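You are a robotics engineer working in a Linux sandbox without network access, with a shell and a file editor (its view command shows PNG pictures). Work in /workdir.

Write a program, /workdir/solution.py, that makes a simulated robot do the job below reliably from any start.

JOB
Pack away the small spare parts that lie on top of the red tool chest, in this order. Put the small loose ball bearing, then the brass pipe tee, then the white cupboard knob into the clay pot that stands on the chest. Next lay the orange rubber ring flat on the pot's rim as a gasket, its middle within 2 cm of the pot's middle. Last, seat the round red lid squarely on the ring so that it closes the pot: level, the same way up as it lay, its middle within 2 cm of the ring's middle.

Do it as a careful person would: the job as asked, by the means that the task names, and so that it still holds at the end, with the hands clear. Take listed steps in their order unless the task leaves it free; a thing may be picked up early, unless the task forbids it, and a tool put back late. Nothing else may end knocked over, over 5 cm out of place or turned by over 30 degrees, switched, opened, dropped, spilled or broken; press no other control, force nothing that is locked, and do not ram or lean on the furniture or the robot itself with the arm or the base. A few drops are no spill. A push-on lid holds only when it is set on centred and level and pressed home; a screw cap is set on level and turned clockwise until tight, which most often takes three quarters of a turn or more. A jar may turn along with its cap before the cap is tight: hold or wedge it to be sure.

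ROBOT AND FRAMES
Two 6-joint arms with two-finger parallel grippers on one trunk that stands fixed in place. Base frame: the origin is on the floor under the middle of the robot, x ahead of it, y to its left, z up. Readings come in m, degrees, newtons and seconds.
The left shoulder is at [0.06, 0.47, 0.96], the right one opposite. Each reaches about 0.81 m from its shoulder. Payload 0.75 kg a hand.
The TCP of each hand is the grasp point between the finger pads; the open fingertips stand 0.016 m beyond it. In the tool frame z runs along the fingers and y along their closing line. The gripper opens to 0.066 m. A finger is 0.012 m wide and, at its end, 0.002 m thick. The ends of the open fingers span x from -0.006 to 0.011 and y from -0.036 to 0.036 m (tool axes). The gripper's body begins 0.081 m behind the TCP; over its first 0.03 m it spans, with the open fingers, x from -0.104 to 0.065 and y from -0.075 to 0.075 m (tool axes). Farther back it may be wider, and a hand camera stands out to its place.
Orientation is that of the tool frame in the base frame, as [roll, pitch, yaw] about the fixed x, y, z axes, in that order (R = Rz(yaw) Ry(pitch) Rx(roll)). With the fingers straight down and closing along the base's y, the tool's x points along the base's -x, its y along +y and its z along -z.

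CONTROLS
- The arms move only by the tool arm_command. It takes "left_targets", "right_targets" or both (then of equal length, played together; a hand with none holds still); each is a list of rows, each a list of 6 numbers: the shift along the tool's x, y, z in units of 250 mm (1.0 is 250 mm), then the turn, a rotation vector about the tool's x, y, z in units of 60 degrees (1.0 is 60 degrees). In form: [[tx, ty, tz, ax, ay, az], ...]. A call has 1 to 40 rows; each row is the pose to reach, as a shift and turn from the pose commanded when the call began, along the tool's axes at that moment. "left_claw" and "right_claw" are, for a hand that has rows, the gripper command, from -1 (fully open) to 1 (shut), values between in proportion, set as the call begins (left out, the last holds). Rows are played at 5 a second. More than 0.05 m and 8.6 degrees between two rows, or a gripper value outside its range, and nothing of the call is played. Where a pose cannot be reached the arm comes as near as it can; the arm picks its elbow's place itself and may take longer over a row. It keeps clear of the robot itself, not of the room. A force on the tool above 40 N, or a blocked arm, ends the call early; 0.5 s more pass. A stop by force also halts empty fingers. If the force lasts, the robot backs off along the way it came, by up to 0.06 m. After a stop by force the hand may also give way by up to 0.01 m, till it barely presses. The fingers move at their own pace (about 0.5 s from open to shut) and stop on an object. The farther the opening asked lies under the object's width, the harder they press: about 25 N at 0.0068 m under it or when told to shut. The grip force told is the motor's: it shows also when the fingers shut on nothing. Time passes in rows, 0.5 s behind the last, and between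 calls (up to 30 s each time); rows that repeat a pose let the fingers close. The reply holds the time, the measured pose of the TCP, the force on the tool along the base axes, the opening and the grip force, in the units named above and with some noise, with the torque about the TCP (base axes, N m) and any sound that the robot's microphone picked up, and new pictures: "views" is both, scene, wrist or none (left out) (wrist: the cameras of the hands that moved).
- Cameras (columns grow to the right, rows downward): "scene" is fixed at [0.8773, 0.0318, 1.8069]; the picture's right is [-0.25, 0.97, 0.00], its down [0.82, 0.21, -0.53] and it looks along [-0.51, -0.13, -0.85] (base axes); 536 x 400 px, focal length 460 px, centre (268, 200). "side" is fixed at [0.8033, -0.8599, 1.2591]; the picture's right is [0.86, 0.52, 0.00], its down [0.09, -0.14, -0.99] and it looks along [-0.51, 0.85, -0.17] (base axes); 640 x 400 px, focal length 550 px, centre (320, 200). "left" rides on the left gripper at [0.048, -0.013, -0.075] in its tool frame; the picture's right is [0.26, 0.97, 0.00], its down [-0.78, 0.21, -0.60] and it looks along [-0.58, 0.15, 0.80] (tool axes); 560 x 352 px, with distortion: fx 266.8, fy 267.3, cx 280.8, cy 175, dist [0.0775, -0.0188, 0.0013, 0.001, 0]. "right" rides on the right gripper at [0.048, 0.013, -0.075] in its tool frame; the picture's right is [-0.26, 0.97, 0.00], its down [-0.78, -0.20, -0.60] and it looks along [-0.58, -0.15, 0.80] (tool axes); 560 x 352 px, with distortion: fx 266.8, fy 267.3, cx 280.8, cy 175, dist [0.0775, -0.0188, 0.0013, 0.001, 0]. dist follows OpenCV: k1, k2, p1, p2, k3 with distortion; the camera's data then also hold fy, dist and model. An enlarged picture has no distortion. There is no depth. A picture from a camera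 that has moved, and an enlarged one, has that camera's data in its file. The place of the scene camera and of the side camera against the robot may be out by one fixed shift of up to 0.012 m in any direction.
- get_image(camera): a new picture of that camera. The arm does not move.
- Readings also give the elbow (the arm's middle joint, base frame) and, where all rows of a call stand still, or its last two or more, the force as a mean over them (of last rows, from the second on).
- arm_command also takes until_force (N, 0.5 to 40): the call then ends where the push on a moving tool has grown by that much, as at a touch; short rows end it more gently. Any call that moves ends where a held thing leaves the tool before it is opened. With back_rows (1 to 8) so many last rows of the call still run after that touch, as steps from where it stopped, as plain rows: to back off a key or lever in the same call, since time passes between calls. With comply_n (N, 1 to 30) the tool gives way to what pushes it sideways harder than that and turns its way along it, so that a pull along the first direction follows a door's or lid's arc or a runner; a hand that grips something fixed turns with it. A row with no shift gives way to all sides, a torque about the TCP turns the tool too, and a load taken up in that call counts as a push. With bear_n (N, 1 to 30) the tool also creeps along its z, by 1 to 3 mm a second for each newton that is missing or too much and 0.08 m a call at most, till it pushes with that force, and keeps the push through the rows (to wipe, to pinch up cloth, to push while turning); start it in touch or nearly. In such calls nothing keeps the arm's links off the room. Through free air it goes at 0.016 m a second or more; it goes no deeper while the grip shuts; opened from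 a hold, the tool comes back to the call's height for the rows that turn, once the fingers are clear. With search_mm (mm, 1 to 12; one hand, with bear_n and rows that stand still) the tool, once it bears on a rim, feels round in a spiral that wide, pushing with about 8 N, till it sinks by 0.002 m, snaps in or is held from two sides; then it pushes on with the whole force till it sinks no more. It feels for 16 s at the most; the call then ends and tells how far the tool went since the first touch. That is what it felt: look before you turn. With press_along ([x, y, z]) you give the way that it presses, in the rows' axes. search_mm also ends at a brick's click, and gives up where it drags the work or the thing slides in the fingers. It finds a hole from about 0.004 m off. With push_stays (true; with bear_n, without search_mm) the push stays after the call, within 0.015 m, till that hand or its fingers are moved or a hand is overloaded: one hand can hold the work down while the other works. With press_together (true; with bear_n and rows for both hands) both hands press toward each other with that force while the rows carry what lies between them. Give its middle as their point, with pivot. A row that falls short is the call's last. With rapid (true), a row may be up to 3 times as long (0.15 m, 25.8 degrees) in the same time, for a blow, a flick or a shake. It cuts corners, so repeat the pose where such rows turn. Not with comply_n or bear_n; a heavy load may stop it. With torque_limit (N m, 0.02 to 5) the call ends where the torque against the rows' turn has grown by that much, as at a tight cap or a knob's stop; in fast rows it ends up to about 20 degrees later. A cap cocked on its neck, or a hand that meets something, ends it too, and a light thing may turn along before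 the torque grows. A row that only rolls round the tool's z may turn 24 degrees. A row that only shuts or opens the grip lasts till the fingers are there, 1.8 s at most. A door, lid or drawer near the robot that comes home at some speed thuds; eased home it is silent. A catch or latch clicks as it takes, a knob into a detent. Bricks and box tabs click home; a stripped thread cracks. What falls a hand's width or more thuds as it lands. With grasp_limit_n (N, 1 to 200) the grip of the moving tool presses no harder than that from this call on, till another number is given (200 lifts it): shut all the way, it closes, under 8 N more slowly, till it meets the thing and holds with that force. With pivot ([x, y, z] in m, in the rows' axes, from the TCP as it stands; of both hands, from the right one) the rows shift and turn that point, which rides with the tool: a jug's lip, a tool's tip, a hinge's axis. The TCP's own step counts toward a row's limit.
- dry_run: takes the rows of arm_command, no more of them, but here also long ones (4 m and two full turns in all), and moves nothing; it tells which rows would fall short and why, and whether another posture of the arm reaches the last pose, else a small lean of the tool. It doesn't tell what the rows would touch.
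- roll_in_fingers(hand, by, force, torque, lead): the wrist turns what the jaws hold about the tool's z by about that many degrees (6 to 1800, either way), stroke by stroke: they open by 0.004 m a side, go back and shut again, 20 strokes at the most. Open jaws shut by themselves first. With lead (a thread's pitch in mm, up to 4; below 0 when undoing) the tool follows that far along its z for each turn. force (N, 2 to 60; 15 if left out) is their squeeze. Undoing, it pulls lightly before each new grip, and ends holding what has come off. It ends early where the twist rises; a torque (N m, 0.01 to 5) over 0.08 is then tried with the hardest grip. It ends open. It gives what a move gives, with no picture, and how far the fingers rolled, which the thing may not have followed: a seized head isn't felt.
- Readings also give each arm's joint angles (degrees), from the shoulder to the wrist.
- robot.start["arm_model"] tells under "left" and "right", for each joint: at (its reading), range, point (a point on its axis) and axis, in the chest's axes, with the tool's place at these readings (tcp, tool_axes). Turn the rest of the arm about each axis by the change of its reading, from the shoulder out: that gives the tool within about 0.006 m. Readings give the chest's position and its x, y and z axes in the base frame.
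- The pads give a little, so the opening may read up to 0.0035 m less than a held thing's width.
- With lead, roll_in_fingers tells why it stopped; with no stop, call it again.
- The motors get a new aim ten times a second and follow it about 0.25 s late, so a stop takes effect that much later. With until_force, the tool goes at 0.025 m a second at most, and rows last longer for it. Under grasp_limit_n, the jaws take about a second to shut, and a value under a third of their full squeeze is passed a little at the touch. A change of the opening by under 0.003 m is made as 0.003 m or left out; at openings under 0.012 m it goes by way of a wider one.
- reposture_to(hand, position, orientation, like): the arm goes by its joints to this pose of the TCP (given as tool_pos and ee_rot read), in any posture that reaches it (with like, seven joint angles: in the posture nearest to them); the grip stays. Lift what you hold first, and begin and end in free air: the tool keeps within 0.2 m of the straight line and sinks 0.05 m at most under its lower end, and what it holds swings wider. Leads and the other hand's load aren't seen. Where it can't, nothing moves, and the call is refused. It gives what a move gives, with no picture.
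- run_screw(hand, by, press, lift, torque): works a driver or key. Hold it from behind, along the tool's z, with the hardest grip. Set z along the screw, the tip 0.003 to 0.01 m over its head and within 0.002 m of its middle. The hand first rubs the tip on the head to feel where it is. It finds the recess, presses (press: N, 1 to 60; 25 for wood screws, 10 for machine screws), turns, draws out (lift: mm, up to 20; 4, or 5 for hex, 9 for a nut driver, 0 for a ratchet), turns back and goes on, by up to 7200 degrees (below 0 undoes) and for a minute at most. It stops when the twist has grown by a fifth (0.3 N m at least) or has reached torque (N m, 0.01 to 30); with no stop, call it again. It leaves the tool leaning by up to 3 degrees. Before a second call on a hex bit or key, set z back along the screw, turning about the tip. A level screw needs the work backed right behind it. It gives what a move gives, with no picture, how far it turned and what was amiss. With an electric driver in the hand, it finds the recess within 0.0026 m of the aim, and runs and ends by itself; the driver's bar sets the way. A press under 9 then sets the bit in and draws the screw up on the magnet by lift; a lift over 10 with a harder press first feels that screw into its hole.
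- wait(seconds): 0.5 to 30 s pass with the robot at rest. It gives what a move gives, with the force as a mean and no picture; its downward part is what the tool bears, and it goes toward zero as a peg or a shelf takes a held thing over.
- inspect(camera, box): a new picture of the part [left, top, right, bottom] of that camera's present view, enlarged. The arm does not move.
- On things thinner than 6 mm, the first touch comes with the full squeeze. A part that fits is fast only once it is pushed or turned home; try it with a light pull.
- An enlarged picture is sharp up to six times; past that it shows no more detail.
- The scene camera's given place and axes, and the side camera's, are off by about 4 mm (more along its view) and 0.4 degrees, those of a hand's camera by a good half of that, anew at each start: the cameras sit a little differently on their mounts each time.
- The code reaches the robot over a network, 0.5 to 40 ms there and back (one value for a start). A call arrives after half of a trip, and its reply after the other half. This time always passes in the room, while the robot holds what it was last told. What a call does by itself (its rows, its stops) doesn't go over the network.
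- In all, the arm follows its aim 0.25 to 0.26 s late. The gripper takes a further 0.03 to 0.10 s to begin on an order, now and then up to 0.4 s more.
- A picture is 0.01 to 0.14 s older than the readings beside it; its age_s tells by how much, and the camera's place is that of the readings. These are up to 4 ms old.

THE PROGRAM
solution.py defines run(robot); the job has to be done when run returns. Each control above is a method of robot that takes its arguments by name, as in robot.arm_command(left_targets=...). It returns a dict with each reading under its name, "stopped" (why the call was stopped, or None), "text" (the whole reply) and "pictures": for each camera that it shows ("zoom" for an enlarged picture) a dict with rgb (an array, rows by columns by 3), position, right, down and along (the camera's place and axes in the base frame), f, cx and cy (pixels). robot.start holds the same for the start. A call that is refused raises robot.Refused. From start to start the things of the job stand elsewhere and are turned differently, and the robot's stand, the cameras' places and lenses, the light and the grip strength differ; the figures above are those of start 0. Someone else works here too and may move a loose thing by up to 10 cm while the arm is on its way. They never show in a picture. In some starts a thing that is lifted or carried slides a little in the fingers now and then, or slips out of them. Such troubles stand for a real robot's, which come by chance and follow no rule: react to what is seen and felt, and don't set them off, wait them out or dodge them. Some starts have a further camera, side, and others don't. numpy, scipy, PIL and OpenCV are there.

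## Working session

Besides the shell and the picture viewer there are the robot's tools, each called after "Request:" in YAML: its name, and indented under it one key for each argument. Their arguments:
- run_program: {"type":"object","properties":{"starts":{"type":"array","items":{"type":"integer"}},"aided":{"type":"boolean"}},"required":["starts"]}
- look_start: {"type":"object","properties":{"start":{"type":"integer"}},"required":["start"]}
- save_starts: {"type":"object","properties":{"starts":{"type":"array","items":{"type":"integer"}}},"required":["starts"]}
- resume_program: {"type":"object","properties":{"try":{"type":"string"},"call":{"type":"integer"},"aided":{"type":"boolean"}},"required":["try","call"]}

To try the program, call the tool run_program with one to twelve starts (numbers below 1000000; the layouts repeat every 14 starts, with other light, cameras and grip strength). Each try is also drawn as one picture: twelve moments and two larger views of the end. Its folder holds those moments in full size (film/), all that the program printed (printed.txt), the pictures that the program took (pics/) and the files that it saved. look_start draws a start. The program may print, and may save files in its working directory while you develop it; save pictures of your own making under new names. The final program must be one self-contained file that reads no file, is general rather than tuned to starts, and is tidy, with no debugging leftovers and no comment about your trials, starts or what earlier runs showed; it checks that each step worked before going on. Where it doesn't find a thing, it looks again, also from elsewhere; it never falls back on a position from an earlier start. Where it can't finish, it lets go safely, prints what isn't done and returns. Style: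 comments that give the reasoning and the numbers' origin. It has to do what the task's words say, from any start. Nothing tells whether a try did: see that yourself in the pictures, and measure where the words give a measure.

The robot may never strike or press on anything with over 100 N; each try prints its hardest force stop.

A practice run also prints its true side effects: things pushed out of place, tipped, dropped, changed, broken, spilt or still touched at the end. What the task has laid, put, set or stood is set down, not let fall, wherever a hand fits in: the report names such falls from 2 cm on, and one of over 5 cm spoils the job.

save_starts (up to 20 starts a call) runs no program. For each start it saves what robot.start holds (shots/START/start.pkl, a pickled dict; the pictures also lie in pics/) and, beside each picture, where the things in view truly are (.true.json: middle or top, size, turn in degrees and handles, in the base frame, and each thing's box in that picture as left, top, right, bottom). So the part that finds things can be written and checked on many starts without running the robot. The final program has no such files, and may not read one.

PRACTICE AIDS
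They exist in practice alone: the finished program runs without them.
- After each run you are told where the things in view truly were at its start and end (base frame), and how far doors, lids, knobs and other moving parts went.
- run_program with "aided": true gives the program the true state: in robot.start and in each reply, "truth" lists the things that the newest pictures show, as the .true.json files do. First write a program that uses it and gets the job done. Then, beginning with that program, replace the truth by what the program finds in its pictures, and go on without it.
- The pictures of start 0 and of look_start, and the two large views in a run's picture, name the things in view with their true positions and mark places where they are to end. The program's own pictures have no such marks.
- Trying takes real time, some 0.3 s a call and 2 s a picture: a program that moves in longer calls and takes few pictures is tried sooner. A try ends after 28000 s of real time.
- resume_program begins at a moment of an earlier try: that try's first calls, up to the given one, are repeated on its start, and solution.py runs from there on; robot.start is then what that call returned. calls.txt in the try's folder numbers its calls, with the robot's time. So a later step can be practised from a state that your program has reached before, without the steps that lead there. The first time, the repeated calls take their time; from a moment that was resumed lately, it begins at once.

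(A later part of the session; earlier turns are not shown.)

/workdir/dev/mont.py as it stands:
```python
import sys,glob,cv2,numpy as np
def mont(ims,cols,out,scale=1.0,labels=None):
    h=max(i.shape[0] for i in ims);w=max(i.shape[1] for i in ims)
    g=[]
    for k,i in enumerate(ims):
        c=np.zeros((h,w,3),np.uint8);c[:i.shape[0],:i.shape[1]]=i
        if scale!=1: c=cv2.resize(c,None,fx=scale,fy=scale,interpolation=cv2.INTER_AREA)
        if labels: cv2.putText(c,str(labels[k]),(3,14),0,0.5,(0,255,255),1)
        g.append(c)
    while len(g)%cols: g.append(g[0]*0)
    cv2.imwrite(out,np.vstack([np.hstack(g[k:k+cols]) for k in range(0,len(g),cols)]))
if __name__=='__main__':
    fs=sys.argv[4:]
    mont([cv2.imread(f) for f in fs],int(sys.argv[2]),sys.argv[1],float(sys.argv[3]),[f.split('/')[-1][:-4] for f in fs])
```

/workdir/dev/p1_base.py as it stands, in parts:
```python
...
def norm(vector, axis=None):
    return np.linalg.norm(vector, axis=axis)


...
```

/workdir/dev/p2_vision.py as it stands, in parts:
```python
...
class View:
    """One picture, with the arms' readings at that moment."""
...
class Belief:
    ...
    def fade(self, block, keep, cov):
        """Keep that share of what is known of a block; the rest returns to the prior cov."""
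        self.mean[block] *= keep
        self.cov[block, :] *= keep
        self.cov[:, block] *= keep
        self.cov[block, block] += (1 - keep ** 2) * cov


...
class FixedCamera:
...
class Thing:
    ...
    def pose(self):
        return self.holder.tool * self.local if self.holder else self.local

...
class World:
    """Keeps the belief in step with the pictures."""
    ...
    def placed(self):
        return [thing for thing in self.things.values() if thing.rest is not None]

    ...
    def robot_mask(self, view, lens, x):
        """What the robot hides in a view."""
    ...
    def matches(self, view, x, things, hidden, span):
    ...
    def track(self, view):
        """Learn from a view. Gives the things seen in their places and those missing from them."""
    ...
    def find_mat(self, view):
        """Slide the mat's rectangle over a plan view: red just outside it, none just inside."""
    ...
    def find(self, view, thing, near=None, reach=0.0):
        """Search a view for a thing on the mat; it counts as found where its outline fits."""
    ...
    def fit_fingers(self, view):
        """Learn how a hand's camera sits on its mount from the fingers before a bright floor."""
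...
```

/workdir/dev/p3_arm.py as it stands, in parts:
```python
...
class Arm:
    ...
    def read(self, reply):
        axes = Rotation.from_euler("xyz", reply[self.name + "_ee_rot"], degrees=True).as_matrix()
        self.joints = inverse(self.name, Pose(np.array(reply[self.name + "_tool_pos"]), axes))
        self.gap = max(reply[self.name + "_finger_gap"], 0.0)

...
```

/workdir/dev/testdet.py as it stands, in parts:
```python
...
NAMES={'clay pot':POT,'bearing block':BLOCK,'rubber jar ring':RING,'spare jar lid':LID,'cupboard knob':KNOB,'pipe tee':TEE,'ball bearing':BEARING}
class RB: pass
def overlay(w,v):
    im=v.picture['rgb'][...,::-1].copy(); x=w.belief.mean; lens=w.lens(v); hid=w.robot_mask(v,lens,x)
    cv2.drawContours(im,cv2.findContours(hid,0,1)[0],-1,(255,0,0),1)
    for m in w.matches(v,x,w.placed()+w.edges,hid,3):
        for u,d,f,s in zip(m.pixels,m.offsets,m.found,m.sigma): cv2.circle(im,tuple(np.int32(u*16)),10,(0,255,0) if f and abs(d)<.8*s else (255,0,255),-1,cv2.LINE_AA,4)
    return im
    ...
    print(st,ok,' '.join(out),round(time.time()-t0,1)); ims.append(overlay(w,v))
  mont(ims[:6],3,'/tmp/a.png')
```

View /workdir/start0/pics/000_scene.png

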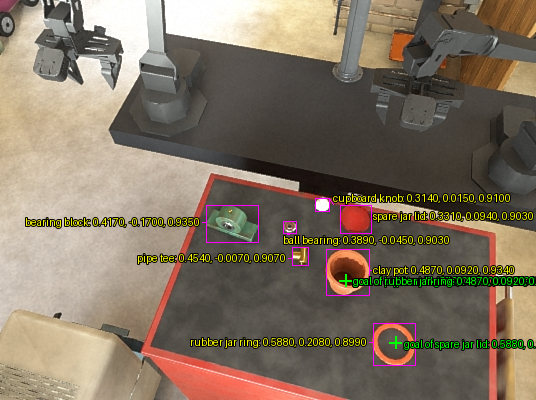

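```bash
cd /workdir; cat > /tmp/l.py <<'E'
import pickle,sys,numpy as np
L=pickle.load(open(sys.argv[1],'rb'))
for i,e in enumerate(L):
    r=e[1]; print(i,e[0],{k:(v['rgb'].shape[:2],round(v['f'])) for k,v in r.get('pictures',{}).items()},{k:v for k,v in (e[2] if len(e)>2 else {}).items() if 'targets' not in k}, r.get('left_tool_pos'), r.get('right_tool_pos'), len(r.get('truth',[])))
print(L[0][1].get('truth'))
E
python3 /tmp/l.py runs/004_start1/log.pkl; ls runs
```

```text
0 start {'scene': ((400, 536), 487), 'right': ((352, 560), 267), 'left': ((352, 560), 267), 'side': ((400, 640), 455)} {} [0.2997, 0.1889, 1.1577] [0.2741, -0.0955, 1.156] 8
1 inspect {'zoom': ((400, 536), 5123)} {'camera': 'scene', 'box': [238, 165, 276, 203]} None None 8
2 inspect {'zoom': ((400, 536), 4867)} {'camera': 'scene', 'box': [160, 200, 201, 240]} None None 8
3 inspect {'zoom': ((400, 536), 4992)} {'camera': 'scene', 'box': [248, 181, 288, 220]} None None 8
4 inspect {'zoom': ((400, 536), 3357)} {'camera': 'scene', 'box': [174, 218, 232, 276]} None None 8
5 inspect {'zoom': ((400, 536), 2995)} {'camera': 'scene', 'box': [166, 319, 232, 384]} None None 8
6 inspect {'zoom': ((400, 536), 3973)} {'camera': 'scene', 'box': [281, 240, 329, 289]} None None 8
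7 arm_command {} {} [0.2996, 0.1889, 1.1572] [0.3144, -0.4716, 1.1571] 8
8 arm_command {'left': ((352, 560), 267)} {'views': 'wrist'} [0.42, 0.1464, 1.1232] [0.3138, -0.4719, 1.1565] 9
9 arm_command {'left': ((352, 560), 267)} {'views': 'wrist'} [0.472, 0.0995, 1.0622] [0.3137, -0.472, 1.1564] 10
10 arm_command {'left': ((352, 560), 267)} {'views': 'wrist'} [0.4472, 0.122, 1.0647] [0.3136, -0.472, 1.1563] 10
11 arm_command {'left': ((352, 560), 267)} {'views': 'wrist'} [0.4231, 0.1467, 1.0825] [0.3135, -0.472, 1.1563] 10
12 arm_command {'left': ((352, 560), 267)} {'views': 'wrist'} [0.4219, 0.1444, 1.0817] [0.3133, -0.4721, 1.1563] 10
13 arm_command {'left': ((352, 560), 267)} {'views': 'wrist'} [0.5356, 0.2425, 1.0815] [0.3132, -0.4721, 1.1562] 10
14 arm_command {'left': ((352, 560), 267)} {'views': 'wrist'} [0.5735, 0.227, 1.0247] [0.3131, -0.4722, 1.1562] 11
15 arm_command {'left': ((352, 560), 267)} {'views': 'wrist'} [0.5205, 0.2528, 1.0742] [0.313, -0.4722, 1.1563] 10
16 arm_command {'left': ((352, 560), 267)} {'views': 'wrist'} [0.3648, 0.1805, 1.0692] [0.3129, -0.4722, 1.1563] 10
17 arm_command {'left': ((352, 560), 267)} {'views': 'wrist'} [0.3622, 0.1822, 1.0201] [0.3128, -0.4722, 1.1564] 11
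18 arm_command {'left': ((352, 560), 267)} {'views': 'wrist'} [0.3606, 0.1848, 1.1228] [0.3127, -0.4722, 1.1565] 9
19 arm_command {'left': ((352, 560), 267)} {'views': 'wrist'} [0.4227, 0.1449, 1.1152] [0.3127, -0.4722, 1.1565] 9
20 arm_command {} {} [0.4254, 0.1446, 1.1372] [0.3127, -0.4721, 1.1567] 9
21 arm_command {} {} [0.4253, 0.1446, 1.1373] [0.3127, -0.4722, 1.1567] 9
22 arm_command {} {} [0.4253, 0.1446, 1.1374] [0.3127, -0.4722, 1.1567] 9
23 arm_command {} {} [0.4249, 0.1444, 1.1374] [0.3126, -0.4722, 1.1568] 9
24 arm_command {} {} [0.4235, 0.1444, 1.1378] [0.3126, -0.4722, 1.1568] 9
25 arm_command {} {} [0.4204, 0.1414, 1.1392] [0.3126, -0.4722, 1.1568] 9
26 arm_command {} {} [0.4223, 0.144, 1.1398] [0.3126, -0.4722, 1.1569] 9
27 arm_command {} {} [0.4211, 0.1451, 1.1441] [0.3125, -0.4722, 1.1569] 9
28 arm_command {} {} [0.421, 0.1465, 1.1484] [0.3125, -0.4722, 1.1569] 9
29 wait {} {'seconds': 1.0} [0.4209, 0.1466, 1.1486] [0.3124, -0.4722, 1.157] 9
30 arm_command {} {} [0.4207, 0.147, 1.1487] [0.3124, -0.4722, 1.157] 9
31 arm_command {} {} [0.4226, 0.1494, 1.1487] [0.3124, -0.4722, 1.157] 9
32 arm_command {} {} [0.4223, 0.149, 1.1494] [0.3124, -0.4722, 1.1571] 9
33 arm_command {} {} [0.4218, 0.1486, 1.157] [0.3124, -0.4722, 1.1571] 9
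34 arm_command {} {} [0.4223, 0.1485, 1.1578] [0.3123, -0.4722, 1.1571] 9
35 arm_command {} {} [0.4235, 0.1469, 1.1562] [0.3123, -0.4722, 1.1572] 9
36 arm_command {} {} [0.4259, 0.1486, 1.1561] [0.3123, -0.4722, 1.1572] 9
37 arm_command {} {} [0.4303, 0.1617, 1.1541] [0.3123, -0.4722, 1.1572] 9
38 arm_command {} {} [0.4349, 0.1606, 1.1681] [0.3122, -0.4722, 1.1572] 9
39 arm_command {} {} [0.4418, 0.1566, 1.1513] [0.312, -0.4722, 1.157] 9
40 wait {} {'seconds': 1.0} [0.4418, 0.1564, 1.1503] [0.312, -0.4722, 1.157] 9
41 arm_command {} {} [0.4555, 0.17, 1.1561] [0.3119, -0.4722, 1.1571] 9
42 arm_command {} {} [0.4629, 0.1683, 1.1674] [0.3119, -0.4722, 1.1571] 9
43 arm_command {} {} [0.4638, 0.1682, 1.1671] [0.3119, -0.4722, 1.1571] 9
44 arm_command {} {} [0.464, 0.1684, 1.1667] [0.3119, -0.4722, 1.1572] 9
45 arm_command {} {} [0.4635, 0.1677, 1.1667] [0.3119, -0.4722, 1.1572] 9
46 arm_command {} {} [0.4641, 0.1668, 1.1653] [0.3118, -0.4722, 1.1572] 9
47 arm_command {} {} [0.4644, 0.1671, 1.1651] [0.3118, -0.4722, 1.1572] 9
48 arm_command {} {} [0.4638, 0.1664, 1.1651] [0.3118, -0.4722, 1.1572] 9
49 arm_command {} {} [0.4638, 0.1664, 1.1652] [0.3118, -0.4722, 1.1573] 9
50 arm_command {} {} [0.4616, 0.166, 1.1636] [0.3118, -0.4722, 1.1573] 9
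51 wait {} {'seconds': 1.0} [0.4614, 0.166, 1.1635] [0.3118, -0.4723, 1.1574] 9
52 arm_command {} {} [0.4599, 0.1653, 1.1632] [0.3118, -0.4723, 1.1575] 9
53 arm_command {} {} [0.4571, 0.1617, 1.163] [0.3117, -0.4725, 1.1576] 9
54 arm_command {} {} [0.4596, 0.1665, 1.1624] [0.3117, -0.4725, 1.1576] 9
55 arm_command {} {} [0.4595, 0.166, 1.1619] [0.3117, -0.4725, 1.1577] 9
56 arm_command {} {} [0.4574, 0.1657, 1.1621] [0.3117, -0.4726, 1.1577] 9
57 arm_command {} {} [0.4586, 0.1711, 1.1623] [0.3117, -0.4726, 1.1577] 9
58 arm_command {} {} [0.4588, 0.1706, 1.1673] [0.3117, -0.4726, 1.1578] 9
59 arm_command {} {} [0.4569, 0.1735, 1.1797] [0.3117, -0.4726, 1.1578] 8
60 arm_command {} {} [0.4545, 0.1699, 1.1862] [0.3117, -0.4726, 1.1579] 8
61 arm_command {} {} [0.4502, 0.1631, 1.1879] [0.3117, -0.4726, 1.1579] 8
62 wait {} {'seconds': 1.0} [0.4495, 0.1624, 1.1884] [0.3116, -0.4727, 1.158] 8
63 arm_command {} {} [0.4353, 0.1522, 1.1976] [0.3116, -0.4727, 1.158] 8
64 arm_command {} {} [0.4402, 0.1583, 1.1995] [0.3116, -0.4727, 1.158] 8
65 arm_command {} {} [0.4407, 0.1586, 1.2] [0.3116, -0.4727, 1.1581] 8
66 arm_command {} {} [0.4402, 0.1586, 1.1999] [0.3116, -0.4727, 1.1581] 8
67 arm_command {} {} [0.4401, 0.1586, 1.2007] [0.3116, -0.4727, 1.1581] 8
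68 arm_command {} {} [0.44, 0.1585, 1.2009] [0.3116, -0.4727, 1.1581] 8
69 arm_command {} {} [0.44, 0.1586, 1.2011] [0.312, -0.4726, 1.1583] 8
70 arm_command {} {} [0.4401, 0.159, 1.2042] [0.312, -0.4726, 1.1583] 8
71 arm_command {} {} [0.4403, 0.1593, 1.2032] [0.3119, -0.4726, 1.1583] 8
72 arm_command {} {} [0.4405, 0.1592, 1.2029] [0.3119, -0.4726, 1.1583] 8
73 wait {} {'seconds': 1.0} [0.4405, 0.1594, 1.2029] [0.3119, -0.4726, 1.1583] 8
74 arm_command {} {} [0.4395, 0.1579, 1.2032] [0.3119, -0.4727, 1.1584] 8
75 arm_command {} {} [0.4375, 0.1583, 1.2025] [0.3119, -0.4727, 1.1584] 8
76 arm_command {} {} [0.4342, 0.1568, 1.2023] [0.3119, -0.4727, 1.1584] 8
77 arm_command {} {} [0.4377, 0.1613, 1.2024] [0.3119, -0.4727, 1.1584] 8
78 arm_command {} {} [0.4403, 0.1592, 1.2042] [0.3119, -0.4727, 1.1584] 8
79 arm_command {} {} [0.4348, 0.1521, 1.2037] [0.3119, -0.4727, 1.1584] 8
80 arm_command {} {} [0.4333, 0.1505, 1.203] [0.3119, -0.4727, 1.1585] 8
81 arm_command {} {} [0.4352, 0.1575, 1.1953] [0.3118, -0.4727, 1.1585] 8
82 arm_command {} {} [0.447, 0.1607, 1.1875] [0.3118, -0.4727, 1.1585] 8
83 arm_command {} {} [0.4374, 0.1489, 1.1881] [0.3118, -0.4727, 1.1585] 8
84 wait {} {'seconds': 1.0} [0.4372, 0.1487, 1.1879] [0.3118, -0.4727, 1.1585] 8
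85 arm_command {} {} [0.424, 0.1351, 1.1784] [0.3118, -0.4727, 1.1585] 8
86 arm_command {} {} [0.4224, 0.1403, 1.1701] [0.3118, -0.4727, 1.1586] 9
87 arm_command {} {} [0.423, 0.1419, 1.1687] [0.3118, -0.4727, 1.1586] 9
88 arm_command {} {} [0.422, 0.1436, 1.1682] [0.3118, -0.4727, 1.1586] 9
89 arm_command {} {} [0.4213, 0.1431, 1.1696] [0.3118, -0.4727, 1.1586] 9
90 arm_command {} {} [0.4214, 0.143, 1.1692] [0.3118, -0.4727, 1.1586] 9
91 arm_command {} {} [0.4215, 0.143, 1.1692] [0.3117, -0.4727, 1.1586] 9
92 arm_command {} {} [0.4218, 0.1434, 1.169] [0.3117, -0.4727, 1.1586] 9
93 arm_command {} {} [0.4235, 0.1432, 1.168] [0.3117, -0.4727, 1.1586] 9
94 arm_command {} {} [0.4243, 0.1421, 1.1668] [0.3117, -0.4727, 1.1586] 9
95 wait {} {'seconds': 1.0} [0.4245, 0.1421, 1.1665] [0.3117, -0.4727, 1.1587] 9
96 arm_command {} {} [0.427, 0.1435, 1.1681] [0.3117, -0.4727, 1.1587] 9
97 arm_command {} {} [0.4275, 0.1437, 1.1682] [0.3117, -0.4727, 1.1587] 9
98 arm_command {} {} [0.3159, 0.4697, 1.1566] [0.3117, -0.4727, 1.1587] 7
99 arm_command {'right': ((352, 560), 267)} {'views': 'wrist'} [0.3143, 0.4706, 1.1559] [0.3973, -0.1058, 1.1218] 8
100 arm_command {'right': ((352, 560), 267)} {'views': 'wrist'} [0.3141, 0.4707, 1.1559] [0.4661, -0.0308, 1.0616] 8
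101 arm_command {'right': ((352, 560), 267)} {'views': 'wrist'} [0.3138, 0.4708, 1.1559] [0.3391, -0.0828, 1.0687] 10
102 arm_command {'right': ((352, 560), 267)} {'views': 'wrist'} [0.3138, 0.4709, 1.156] [0.3465, -0.0725, 1.0471] 10
103 arm_command {'right': ((352, 560), 267)} {'views': 'wrist'} [0.3135, 0.471, 1.1561] [0.3475, -0.0714, 1.0427] 10
104 arm_command {'right': ((352, 560), 267)} {'views': 'wrist'} [0.3133, 0.4711, 1.1562] [0.4929, -0.0878, 1.0416] 8
105 arm_command {'right': ((352, 560), 267)} {'views': 'wrist'} [0.3128, 0.4711, 1.1561] [0.3463, -0.0345, 1.0261] 10
106 arm_command {'right': ((352, 560), 267)} {'views': 'wrist'} [0.3126, 0.4711, 1.1562] [0.4001, -0.0979, 1.1029] 8
107 arm_command {} {} [0.3126, 0.4712, 1.1563] [0.3992, -0.1001, 1.1424] 8
108 arm_command {} {} [0.3125, 0.4712, 1.1563] [0.3993, -0.1002, 1.1423] 8
109 arm_command {} {} [0.3124, 0.4712, 1.1564] [0.3984, -0.1006, 1.1425] 8
110 arm_command {} {} [0.3124, 0.4712, 1.1564] [0.3984, -0.1007, 1.1418] 8
111 arm_command {} {} [0.3123, 0.4712, 1.1565] [0.3981, -0.1009, 1.1419] 8
112 arm_command {} {} [0.3123, 0.4712, 1.1565] [0.3981, -0.1009, 1.1421] 8
113 arm_command {} {} [0.3125, 0.4714, 1.1566] [0.3972, -0.1007, 1.1427] 8
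114 arm_command {} {} [0.3125, 0.4715, 1.1567] [0.3959, -0.1001, 1.1403] 8
115 arm_command {} {} [0.3124, 0.4715, 1.1567] [0.3917, -0.0973, 1.14] 8
116 wait {} {'seconds': 1.0} [0.3123, 0.4715, 1.1568] [0.3915, -0.0972, 1.1406] 8
117 arm_command {} {} [0.3123, 0.4715, 1.1569] [0.3915, -0.0972, 1.1408] 8
118 arm_command {} {} [0.3123, 0.4715, 1.1569] [0.3914, -0.0975, 1.1409] 8
119 arm_command {} {} [0.3122, 0.4715, 1.1569] [0.3872, -0.1005, 1.1372] 8
120 arm_command {} {} [0.3122, 0.4715, 1.157] [0.3857, -0.0994, 1.1372] 8
121 arm_command {} {} [0.3122, 0.4715, 1.157] [0.3826, -0.0958, 1.135] 8
122 arm_command {} {} [0.3121, 0.4715, 1.157] [0.3805, -0.0915, 1.1378] 8
123 arm_command {} {} [0.3121, 0.4715, 1.1571] [0.3838, -0.0901, 1.1362] 8
124 arm_command {} {} [0.312, 0.4715, 1.1571] [0.406, -0.1101, 1.1246] 8
125 arm_command {} {} [0.3117, 0.4715, 1.1573] [0.3987, -0.1123, 1.11] 8
126 arm_command {} {} [0.3117, 0.4716, 1.1573] [0.4176, -0.1308, 1.0996] 8
127 wait {} {'seconds': 1.0} [0.3116, 0.4716, 1.1574] [0.4185, -0.1313, 1.0982] 8
128 arm_command {} {} [0.3116, 0.4716, 1.1574] [0.4304, -0.1384, 1.1273] 8
129 arm_command {} {} [0.3115, 0.4716, 1.1575] [0.4094, -0.1404, 1.1442] 8
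130 arm_command {} {} [0.3115, 0.4716, 1.1575] [0.408, -0.1401, 1.1441] 8
131 arm_command {} {} [0.3115, 0.4716, 1.1575] [0.407, -0.14, 1.1445] 8
132 arm_command {} {} [0.3114, 0.4716, 1.1576] [0.4052, -0.1392, 1.1455] 8
133 arm_command {} {} [0.3114, 0.4716, 1.1576] [0.4052, -0.1392, 1.1458] 8
134 arm_command {} {} [0.3114, 0.4716, 1.1576] [0.405, -0.1393, 1.1462] 8
135 arm_command {} {} [0.3114, 0.4716, 1.1576] [0.4035, -0.1374, 1.1453] 8
136 arm_command {} {} [0.3113, 0.4716, 1.1577] [0.4049, -0.1402, 1.1443] 8
137 arm_command {} {} [0.3113, 0.4716, 1.1577] [0.4041, -0.1388, 1.1459] 8
138 wait {} {'seconds': 1.0} [0.3113, 0.4716, 1.1578] [0.4041, -0.1387, 1.1463] 8
139 arm_command {} {} [0.3112, 0.4716, 1.1578] [0.4051, -0.1383, 1.1522] 8
140 arm_command {} {} [0.3112, 0.4716, 1.1578] [0.4048, -0.138, 1.1525] 8
[{'name': 'ball bearing', 'centre': [0.365, -0.046, 0.903], 'size': [0.026, 0.026, 0.01], 'yaw': 14.0, 'tilt': 0, 'foot_top_z': [0.898, 0.908]}, {'name': 'clay pot', 'centre': [0.535, 0.045, 0.934], 'size': [0.077, 0.077, 0.072], 'yaw': -26.0, 'tilt': 0, 'foot_top_z': [0.898, 0.97]}, {'name': 'pipe tee', 'centre': [0.541, -0.047, 0.907], 'size': [0.034, 0.031, 0.018], 'yaw': -142.0, 'tilt': 0, 'foot_top_z': [0.898, 0.916]}, {'name': 'cupboard knob', 'centre': [0.369, 0.006, 0.91], 'size': [0.032, 0.032, 0.024], 'yaw': -5.0, 'tilt': 0, 'foot_top_z': [0.898, 0.922]}, {'name': 'rubber jar ring', 'centre': [0.628, 0.202, 0.899], 'size': [0.08, 0.08, 0.003], 'yaw': -37.0, 'tilt': 0, 'foot_top_z': [0.898, 0.901]}, {'name': 'spare jar lid', 'centre': [0.383, 0.162, 0.903], 'size': [0.066, 0.066, 0.01], 'yaw': -146.0, 'tilt': 0, 'foot_top_z': [0.898, 0.908]}, {'name': 'bearing block', 'centre': [0.538, -0.22, 0.935], 'size': [0.11, 0.04, 0.074], 'yaw': -98.0, 'tilt': 0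, 'foot_top_z': [0.898, 0.972]}, {'name': 'tool chest spanners drawer', 'centre': [0.503, 0.02, 0.817], 'handles': [[0.308, 0.02, 0.832]], 'moves': 'slides', 'axis': [-1.0, 0.0, 0.0], 'now': 0.0, 'shut_open': [0.0, 0.304]}]
002_start0
003_start0
003_start10
003_start3
004_start1
004_start4
004_start7
005_start20
005_start21
005_start22
005_start23
005_start24
005_start25
```

```bash
cd /workdir; cat > dev/testtrack.py <<'E'
import sys; sys.path.insert(0,'dev')
from testdet import *
L=pickle.load(open(sys.argv[1],'rb'))
rb=RB(); rb.start=L[0][1]; T={t['name']:t for t in rb.start['truth']}
w=World(); w.arms=[Arm(n,rb,w) for n in SHOULDERS]; A={a.name:a for a in w.arms}; cam=FixedCamera('scene',w.belief)
v=View(rb.start['pictures']['scene'],cam,w.arms); w.find_mat(v); w.track(v)
lens=w.lens(v)
for n,k in NAMES.items():
    th=w.things[k]
    if not w.find(v,th):
        d=np.array(T['spare jar lid']['centre'])
        th.lay(np.r_[T[n]['centre'][:2],TOP],T[n]['yaw']*DEG); print('truth for',n)
ims=[]
for i,e in enumerate(L[1:]):
    r=e[1]
    if 'left_tool_pos' in r:
        for a in w.arms:
            b=a.joints; a.read(r); w.belief.fade(a.wander,np.exp(-norm(a.joints-b)/(25*DEG)),np.diag(a.WANDER**2))
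    for c,p in r.get('pictures',{}).items():
        src=cam if c=='zoom' and e[2]['camera']=='scene' else A.get(c) or A.get(e[2].get('camera'))
        if src is None: continue
        v=View(p,src,w.arms); t0=time.time(); seen,missing=w.track(v); dt=time.time()-t0
        x=w.belief.mean; ms=w.matches(v,x,w.placed()+w.edges,w.robot_mask(v,w.lens(v),x),3)
        print(i,c,f'{dt:.1f}s',' '.join(f"{m.thing.kind.name[-4:]}{'+' if m.thing in seen else '-' if m.thing in missing else '?'}{m.quality:.2f}" for m in ms))
        ims.append(overlay(w,v))
for n,k in NAMES.items(): print(n,np.round((w.things[k].pose.p[:2]-T[n]['centre'][:2])*1000,1))
for a in w.arms: print(a.name,np.round(w.belief.mean[a.offsets]/DEG,1),np.round(w.belief.mean[a.mount][:3]/MM,1))
mont(ims[:12],3,'/tmp/a.png'); mont(ims[12:24],3,'/tmp/b.png')
E
python3 dev/testtrack.py runs/004_start1/log.pkl
```

```text
truth for ball bearing
0 zoom 0.3s knob+0.83 ring+0.60 mat?0.50
1 zoom 0.1s  pot?0.15  tee+0.89
2 zoom 0.1s knob+0.92 ring+0.94 mat+0.62
3 zoom 0.1s  pot+0.86  tee+0.67
4 zoom 0.1s ring+0.92
5 zoom 0.1s  lid+0.90
7 left 0.2s knob+1.00  pot+0.99 ring?0.24 ring+0.98  tee?0.00 mat+1.00 mat+1.00 mat+1.00 mat+1.00
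8 left 0.1s  pot+0.97  tee+0.62 ring+0.93 mat+0.62 mat+1.00
9 left 0.1s  pot+0.91 ring+0.94  tee?0.50 mat+0.62 mat+1.00
10 left 0.1s  pot+1.00  tee+0.75 ring+0.97 mat+1.00 mat+1.00
11 left 0.2s  lid?0.90 knob+1.00  pot+0.93 ring+0.95  tee?0.50 lock+0.86 mat+0.88 mat+1.00 mat+1.00
12 left 0.1s ring+0.99  pot+0.85 mat+1.00 mat+1.00
13 left 0.1s ring+0.98  pot?0.00 mat+1.00 mat+1.00
14 left 0.1s ring+1.00  pot+1.00 mat+1.00 mat+1.00
15 left 0.2s  lid+1.00  pot+0.94 ring+1.00  tee?0.17 lock+0.77 mat+1.00 mat+1.00 mat+0.62 mat+1.00
16 left 0.2s  lid+1.00  pot+0.84 ring+1.00  tee+0.67 lock?0.77 mat+1.00 mat+0.75 mat?0.50
17 left 0.2s  lid+1.00  pot+0.99 ring+1.00  tee+0.56 lock+0.67 mat+1.00 mat+1.00 mat+1.00
18 left 0.2s knob+1.00  pot+0.97 ring+1.00 ring+0.97  tee?0.50 mat+1.00 mat+1.00 mat+1.00 mat+1.00
98 right 0.2s ring?0.62 knob+1.00 lock+0.78  tee+0.52  pot+0.85  lid?0.27 ring+1.00 mat+1.00 mat+0.85 mat+0.96
99 right 0.1s  tee?0.49  pot+0.76  lid?0.42 ring+0.98 mat+0.90 mat+0.96
100 right 0.2s ring+1.00 knob+1.00  tee+0.75 lock+0.82  pot+0.73  lid+0.92 ring+1.00 mat+1.00 mat+1.00 mat+1.00
101 right 0.2s ring+1.00 knob+1.00  tee+0.67  pot?0.38  lid+1.00 ring+1.00 mat+1.00 mat+0.96
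102 right 0.2s ring+1.00 knob+0.95  tee+0.56  lid?0.00  pot+0.70 lock?0.50 ring+0.92 mat+1.00 mat+0.62 mat+1.00
103 right 0.5s  tee?0.45 lock?0.78  pot+0.63 ring+1.00 mat+0.97
104 right 0.2s ring+1.00 knob+1.00  lid+1.00  pot+0.77 ring+1.00 mat+1.00 mat+1.00 mat+1.00
105 right 0.2s ring+1.00 knob+1.00 lock+0.86  tee+0.58  pot+0.80  lid+0.72 ring+1.00 mat+1.00 mat+0.91 mat+0.96
clay pot [-6.1  2.1]
bearing block [-4.7  3.5]
rubber jar ring [-5.1  3.5]
spare jar lid [-5.3  2.7]
cupboard knob [-5.4  2. ]
pipe tee [-5.5  3.5]
ball bearing [-5.3  2.7]
left [-0.1 -0.1  0.6  0.2  0.9 -1.6] [ 2.7 -0.2  1.6]
right [-1.3 -0.4  0.4  4.4 -0.5  0.3] [2.1 0.6 1.6]
```

View /tmp/a.png

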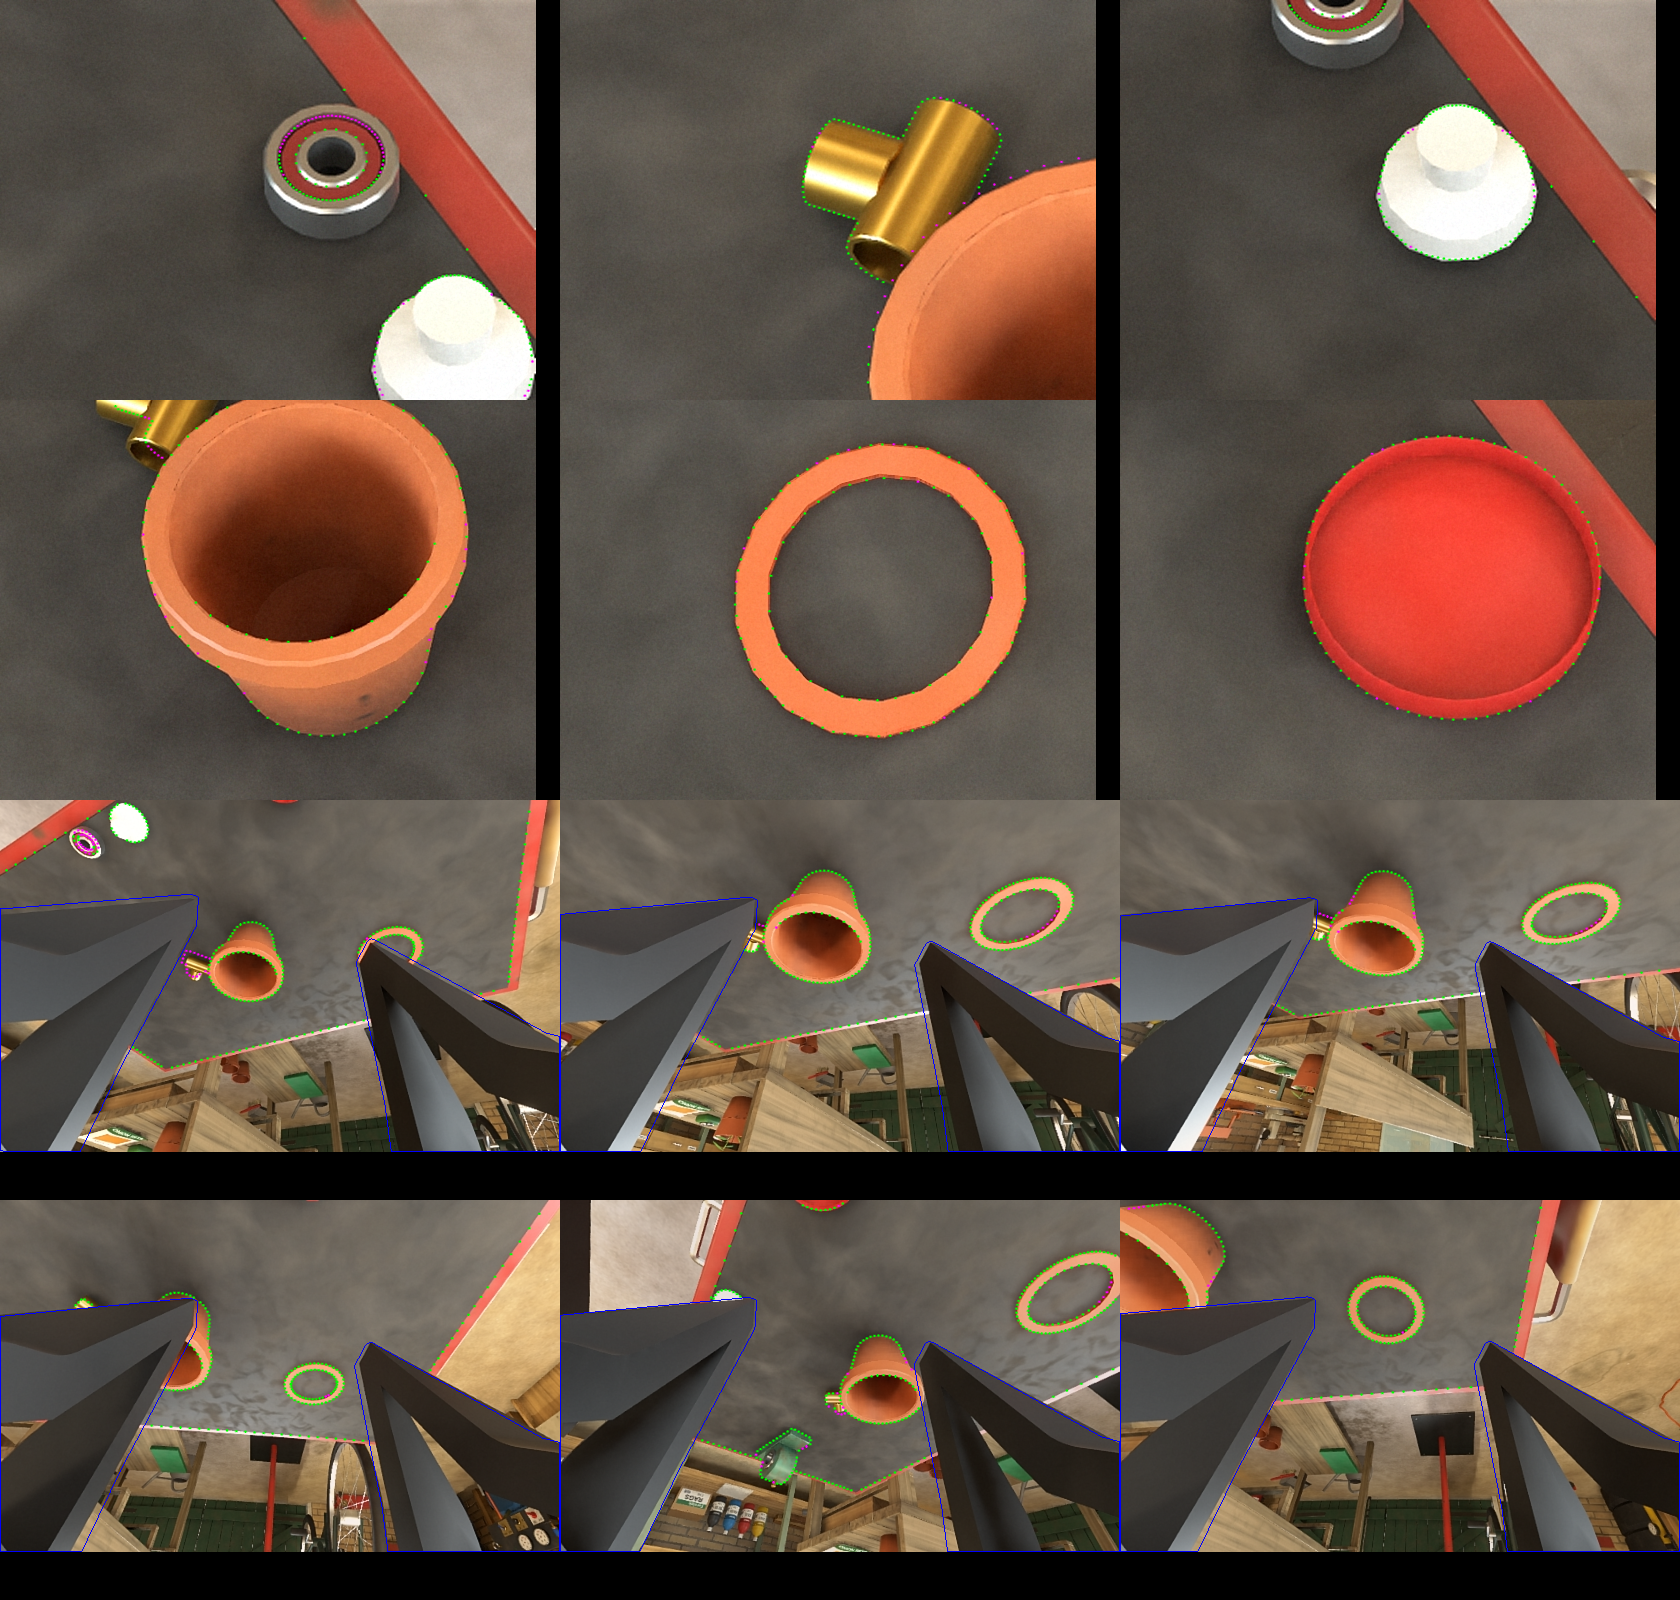

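View /tmp/b.png

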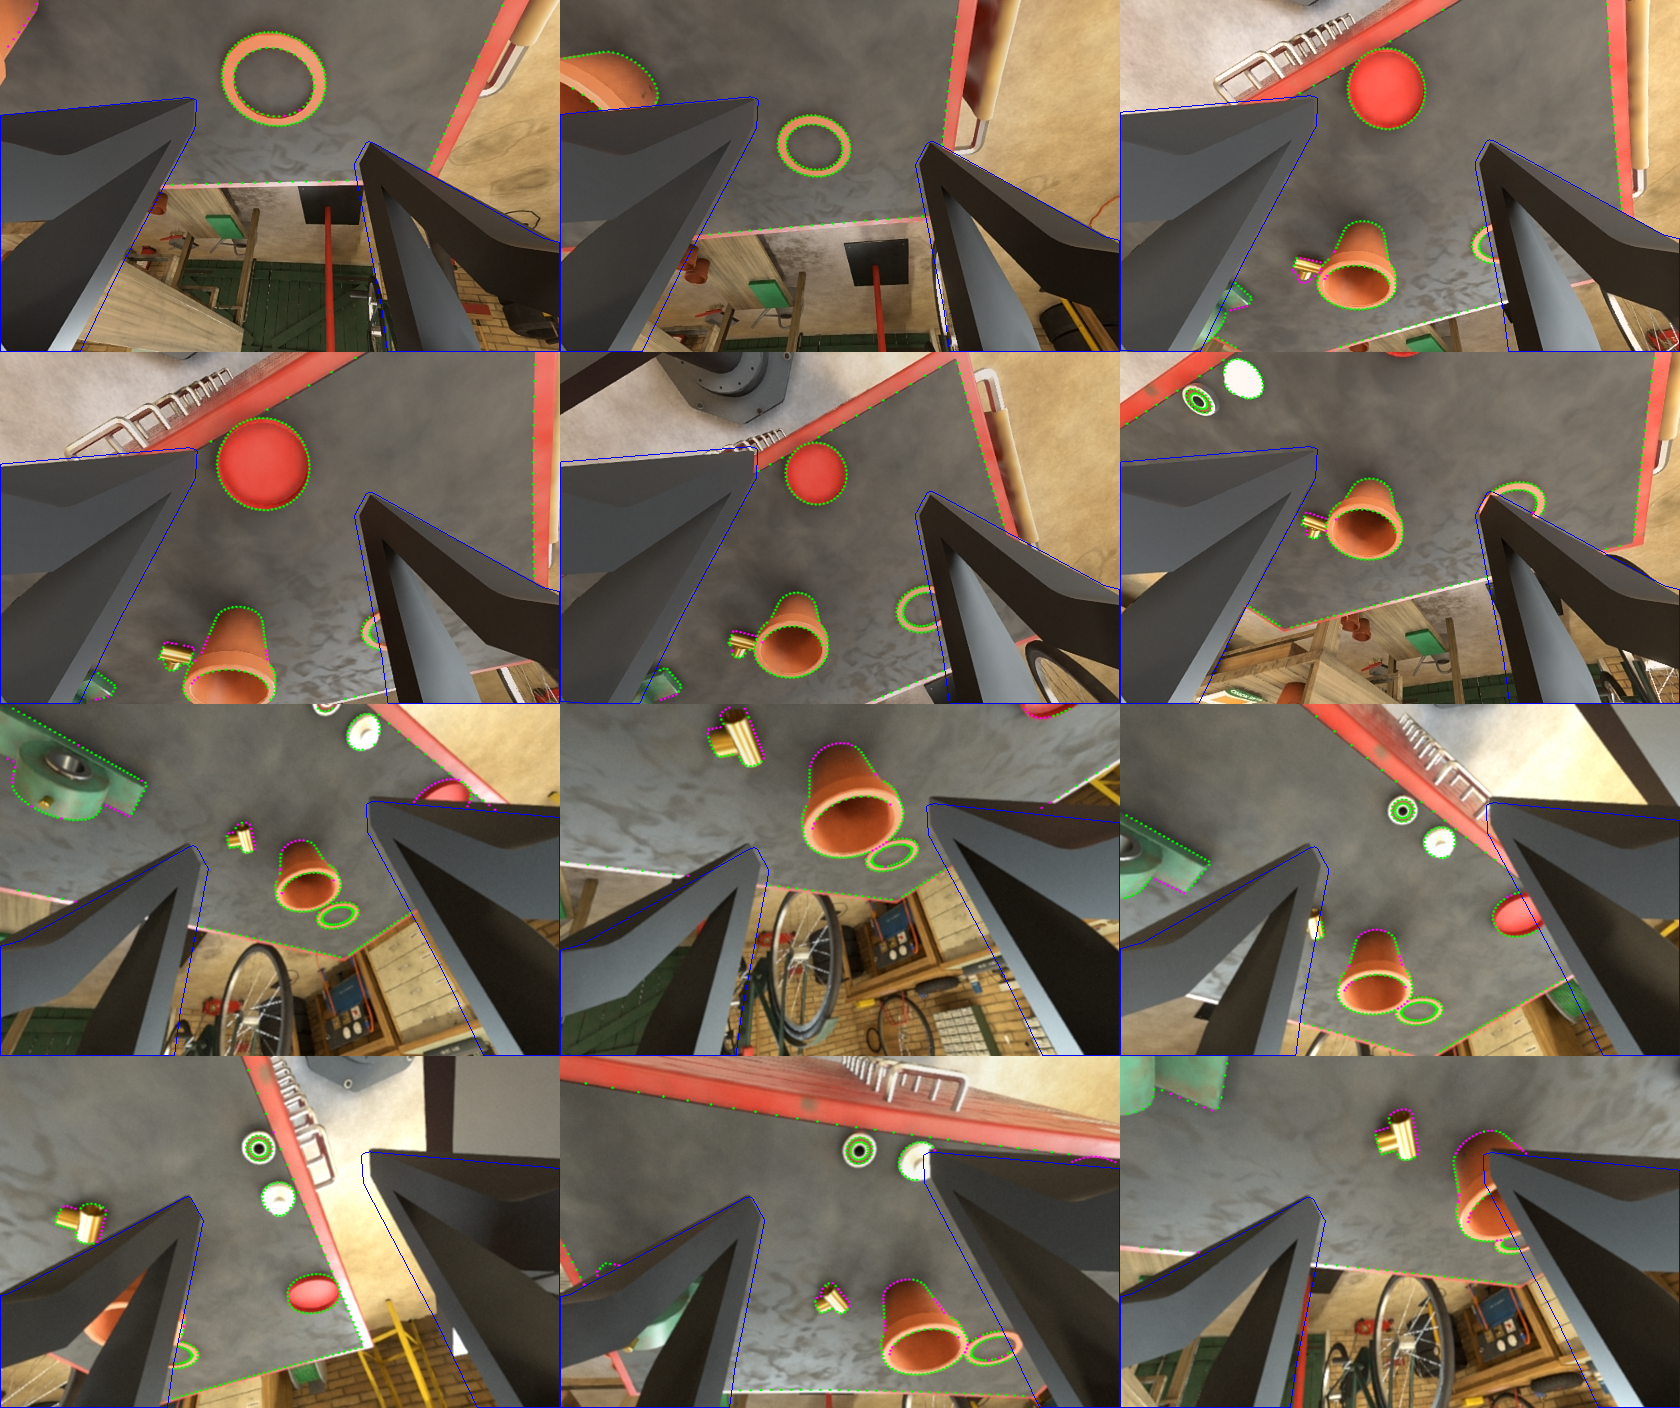

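```bash
cd /workdir; cat > dev/testfing.py <<'E'
import sys; sys.path.insert(0,'dev')
from testdet import *
ims=[]
for st in range(20,26):
  L=pickle.load(open(f'runs/005_start{st}/log.pkl','rb'))
  for side in SHOULDERS:
    out=[]
    for e in L[1:]:
        r=e[1]
        if e[0]!='arm_command' or side not in r.get('pictures',{}): continue
        rb=RB(); rb.start=r; w=World(); w.arms=[Arm(n,rb,w) for n in SHOULDERS]; a={a.name:a for a in w.arms}[side]
        v=View(r['pictures'][side],a,w.arms); ok=w.fit_fingers(v)
        out.append(f"{a.gap*1000:.0f}:{np.round(w.belief.mean[a.mount][:3]/MM,1) if ok else 'no'}")
        if a.gap>.06: sd=np.round(np.sqrt(np.diag(w.belief.cov)[a.mount][:3])/MM,1)
    print(st,side,*out,sd)
E
python3 dev/testfing.py
```

```text
20 left 66:[ 4.5 -0.2 -3.1] 45:[ 4.3 -0.4 -2.9] 26:[ 3.9 -0.4 -1.6] 10:[ 3.4 -0.1  0. ] 0:[ 3.2 -0.3  1.5] [0.3 0.4 0.6]
20 right 66:[-1.7 -0.7  1.8] 45:[-1.7 -0.5  1.6] 26:[-1.7 -0.8  1.9] 10:[-1.3 -0.5  0.6] 0:no [0.3 0.4 0.5]
21 left 66:[-2.8 -0.8  3.8] 45:[-2.8 -1.   3.5] 26:[-2.5 -1.1  3. ] 10:[-1.7 -1.4  1.3] 0:no [0.3 0.4 0.5]
21 right 66:[-0.8  1.7 -0.5] 45:[-1.   1.6 -0.5] 26:[-1.   1.7 -0.6] 10:[-0.8  1.5 -0.3] 0:[-0.2  1.8  0.2] [0.3 0.4 0.5]
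22 left 66:[-1.3 -1.6 -0.2] 45:[-1.4 -1.6 -0.4] 26:[-1.5 -1.5  0.3] 10:[-1.1 -1.7 -0.3] 0:no [0.3 0.4 0.5]
22 right 66:[-2.9  2.   0.5] 45:[-3.   2.1  0.4] 26:[-3.2  1.9  1. ] 10:[-2.6  1.7  0.4] 0:no [0.3 0.4 0.5]
23 left 66:[-0.4  0.8  2.4] 45:[-0.4  0.8  2.1] 26:[-0.5  0.9  2.5] 10:[-0.2  0.8  1.9] 0:no [0.3 0.4 0.5]
23 right 66:[-2.2 -1.4  3.6] 45:[-2.1 -0.9  3. ] 26:[-1.8 -1.   3. ] 10:[-1.2 -1.2  1.3] 0:no [0.3 0.4 0.5]
24 left 66:[ 1.8  1.1 -2. ] 45:[ 1.4  1.1 -1.4] 26:[ 1.5  1.1 -1.3] 10:[0.8 1.5 0.4] 0:no [0.3 0.4 0.6]
24 right 66:[-0.5 -0.2 -3.3] 45:[-0.7 -0.4 -2.7] 26:[-0.2 -0.5 -2.5] 10:[-1.1 -0.9 -0.6] 0:no [0.3 0.4 0.6]
25 left 66:[ 3.2  2.6 -3.3] 45:[ 2.9  3.  -3. ] 26:[ 2.8  3.  -2.3] 10:[ 2.   3.2 -0.3] 0:[1.8 3.3 1.2] [0.3 0.4 0.6]
25 right 66:[ 1.1 -0.3 -1.7] 45:[ 0.9 -0.5 -1.4] 26:[ 0.9 -0.6 -1.2] 10:[ 0.7 -0.4 -0.2] 0:[ 1.1 -0.1  0.4] [0.3 0.4 0.5]
```

```bash
cd /workdir; ls runs/004_start1 runs/004_start1/pics | head -40; df -h /workdir | tail -1; head -5 runs/004_start1/calls.txt; python3 - <<'E'
import pickle
L=pickle.load(open('runs/004_start1/log.pkl','rb'))
print(L[1][1].keys()); print(L[1][1]['text'][:600]); print(L[8][1]['text']); print({k:v for k,v in L[8][1]['pictures']['left'].items() if k!='rgb'})
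E
```

```text
runs/004_start1:
calls.txt
film
film.png
log.pkl
pics
printed.txt
solution.py

runs/004_start1/pics:
000_left.json
000_left.png
000_right.json
000_right.png
000_scene.json
000_scene.png
000_side.json
000_side.png
001_zoom.json
001_zoom.png
002_zoom.json
002_zoom.png
003_zoom.json
003_zoom.png
004_zoom.json
004_zoom.png
005_zoom.json
005_zoom.png
006_zoom.json
006_zoom.png
008_left.json
008_left.png
010_left.json
010_left.png
011_left.json
011_left.png
012_left.json
012_left.png
014_left.json
014_left.png
/dev/vda        252G  1.8G   80G   3% /
1 0.0 s inspect
2 0.1 s inspect
3 0.1 s inspect
4 0.1 s inspect
5 0.1 s inspect
dict_keys(['stopped', 'text', '10.53 times; it has an f, cx and cy of its own', 'truth', 'pictures'])
10.53 times; it has an f, cx and cy of its own
time_s: 7.0
left_tool_pos: [0.42, 0.1464, 1.1232]
left_ee_rot: [-179.9, 7.7, 138.5]
left_wrist_force: [-12.6, 9.5, -6.8]
left_moment: [0.27, 0.38, 0.01]
left_finger_gap: 0.0661
left_gripper_force: 0.1
left_joint angles: [42.0, 24.8, 0.0, 42.9, 0.0, 104.6, 0.4]
left_elbow: [0.1939, 0.3499, 1.207]
right_tool_pos: [0.3138, -0.4719, 1.1565]
right_ee_rot: [179.1, -1.2, 179.9]
right_wrist_force: [10.2, 1.3, 8.1]
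right_moment: [-0.05, 0.33, -0.04]
right_finger_gap: 0.0661
right_gripper_force: 0.0
right_joint angles: [-1.1, -16.4, 0.0, 88.7, 0.9, 109.0, -0.8]
right_elbow: [0.0319, -0.469, 1.265]
left joints allow a turn about the tool's z of: [170.0, -170.0]
chest position: [-0.0001, -0.0001, 0.9602]
chest axes: [[1.0, 0.0, 0.0], [0.0, 1.0, 0.0], [0.0, 0.0, 1.0]]
{'position': array([0.3692, 0.1746, 1.1916]), 'right': array([ 0.4511,  0.8917, -0.0373]), 'down': array([ 0.6531, -0.3013,  0.6948]), 'along': array([ 0.6083, -0.3377, -0.7183]), 'f': 266.8, 'cx': 280.8, 'cy': 175.0, 'fy': 267.3, 'dist': array([ 0.0775, -0.0188,  0.0013,  0.001 ,  0.    ]), 'model': 'radial', 'age_s': 0.047}
```

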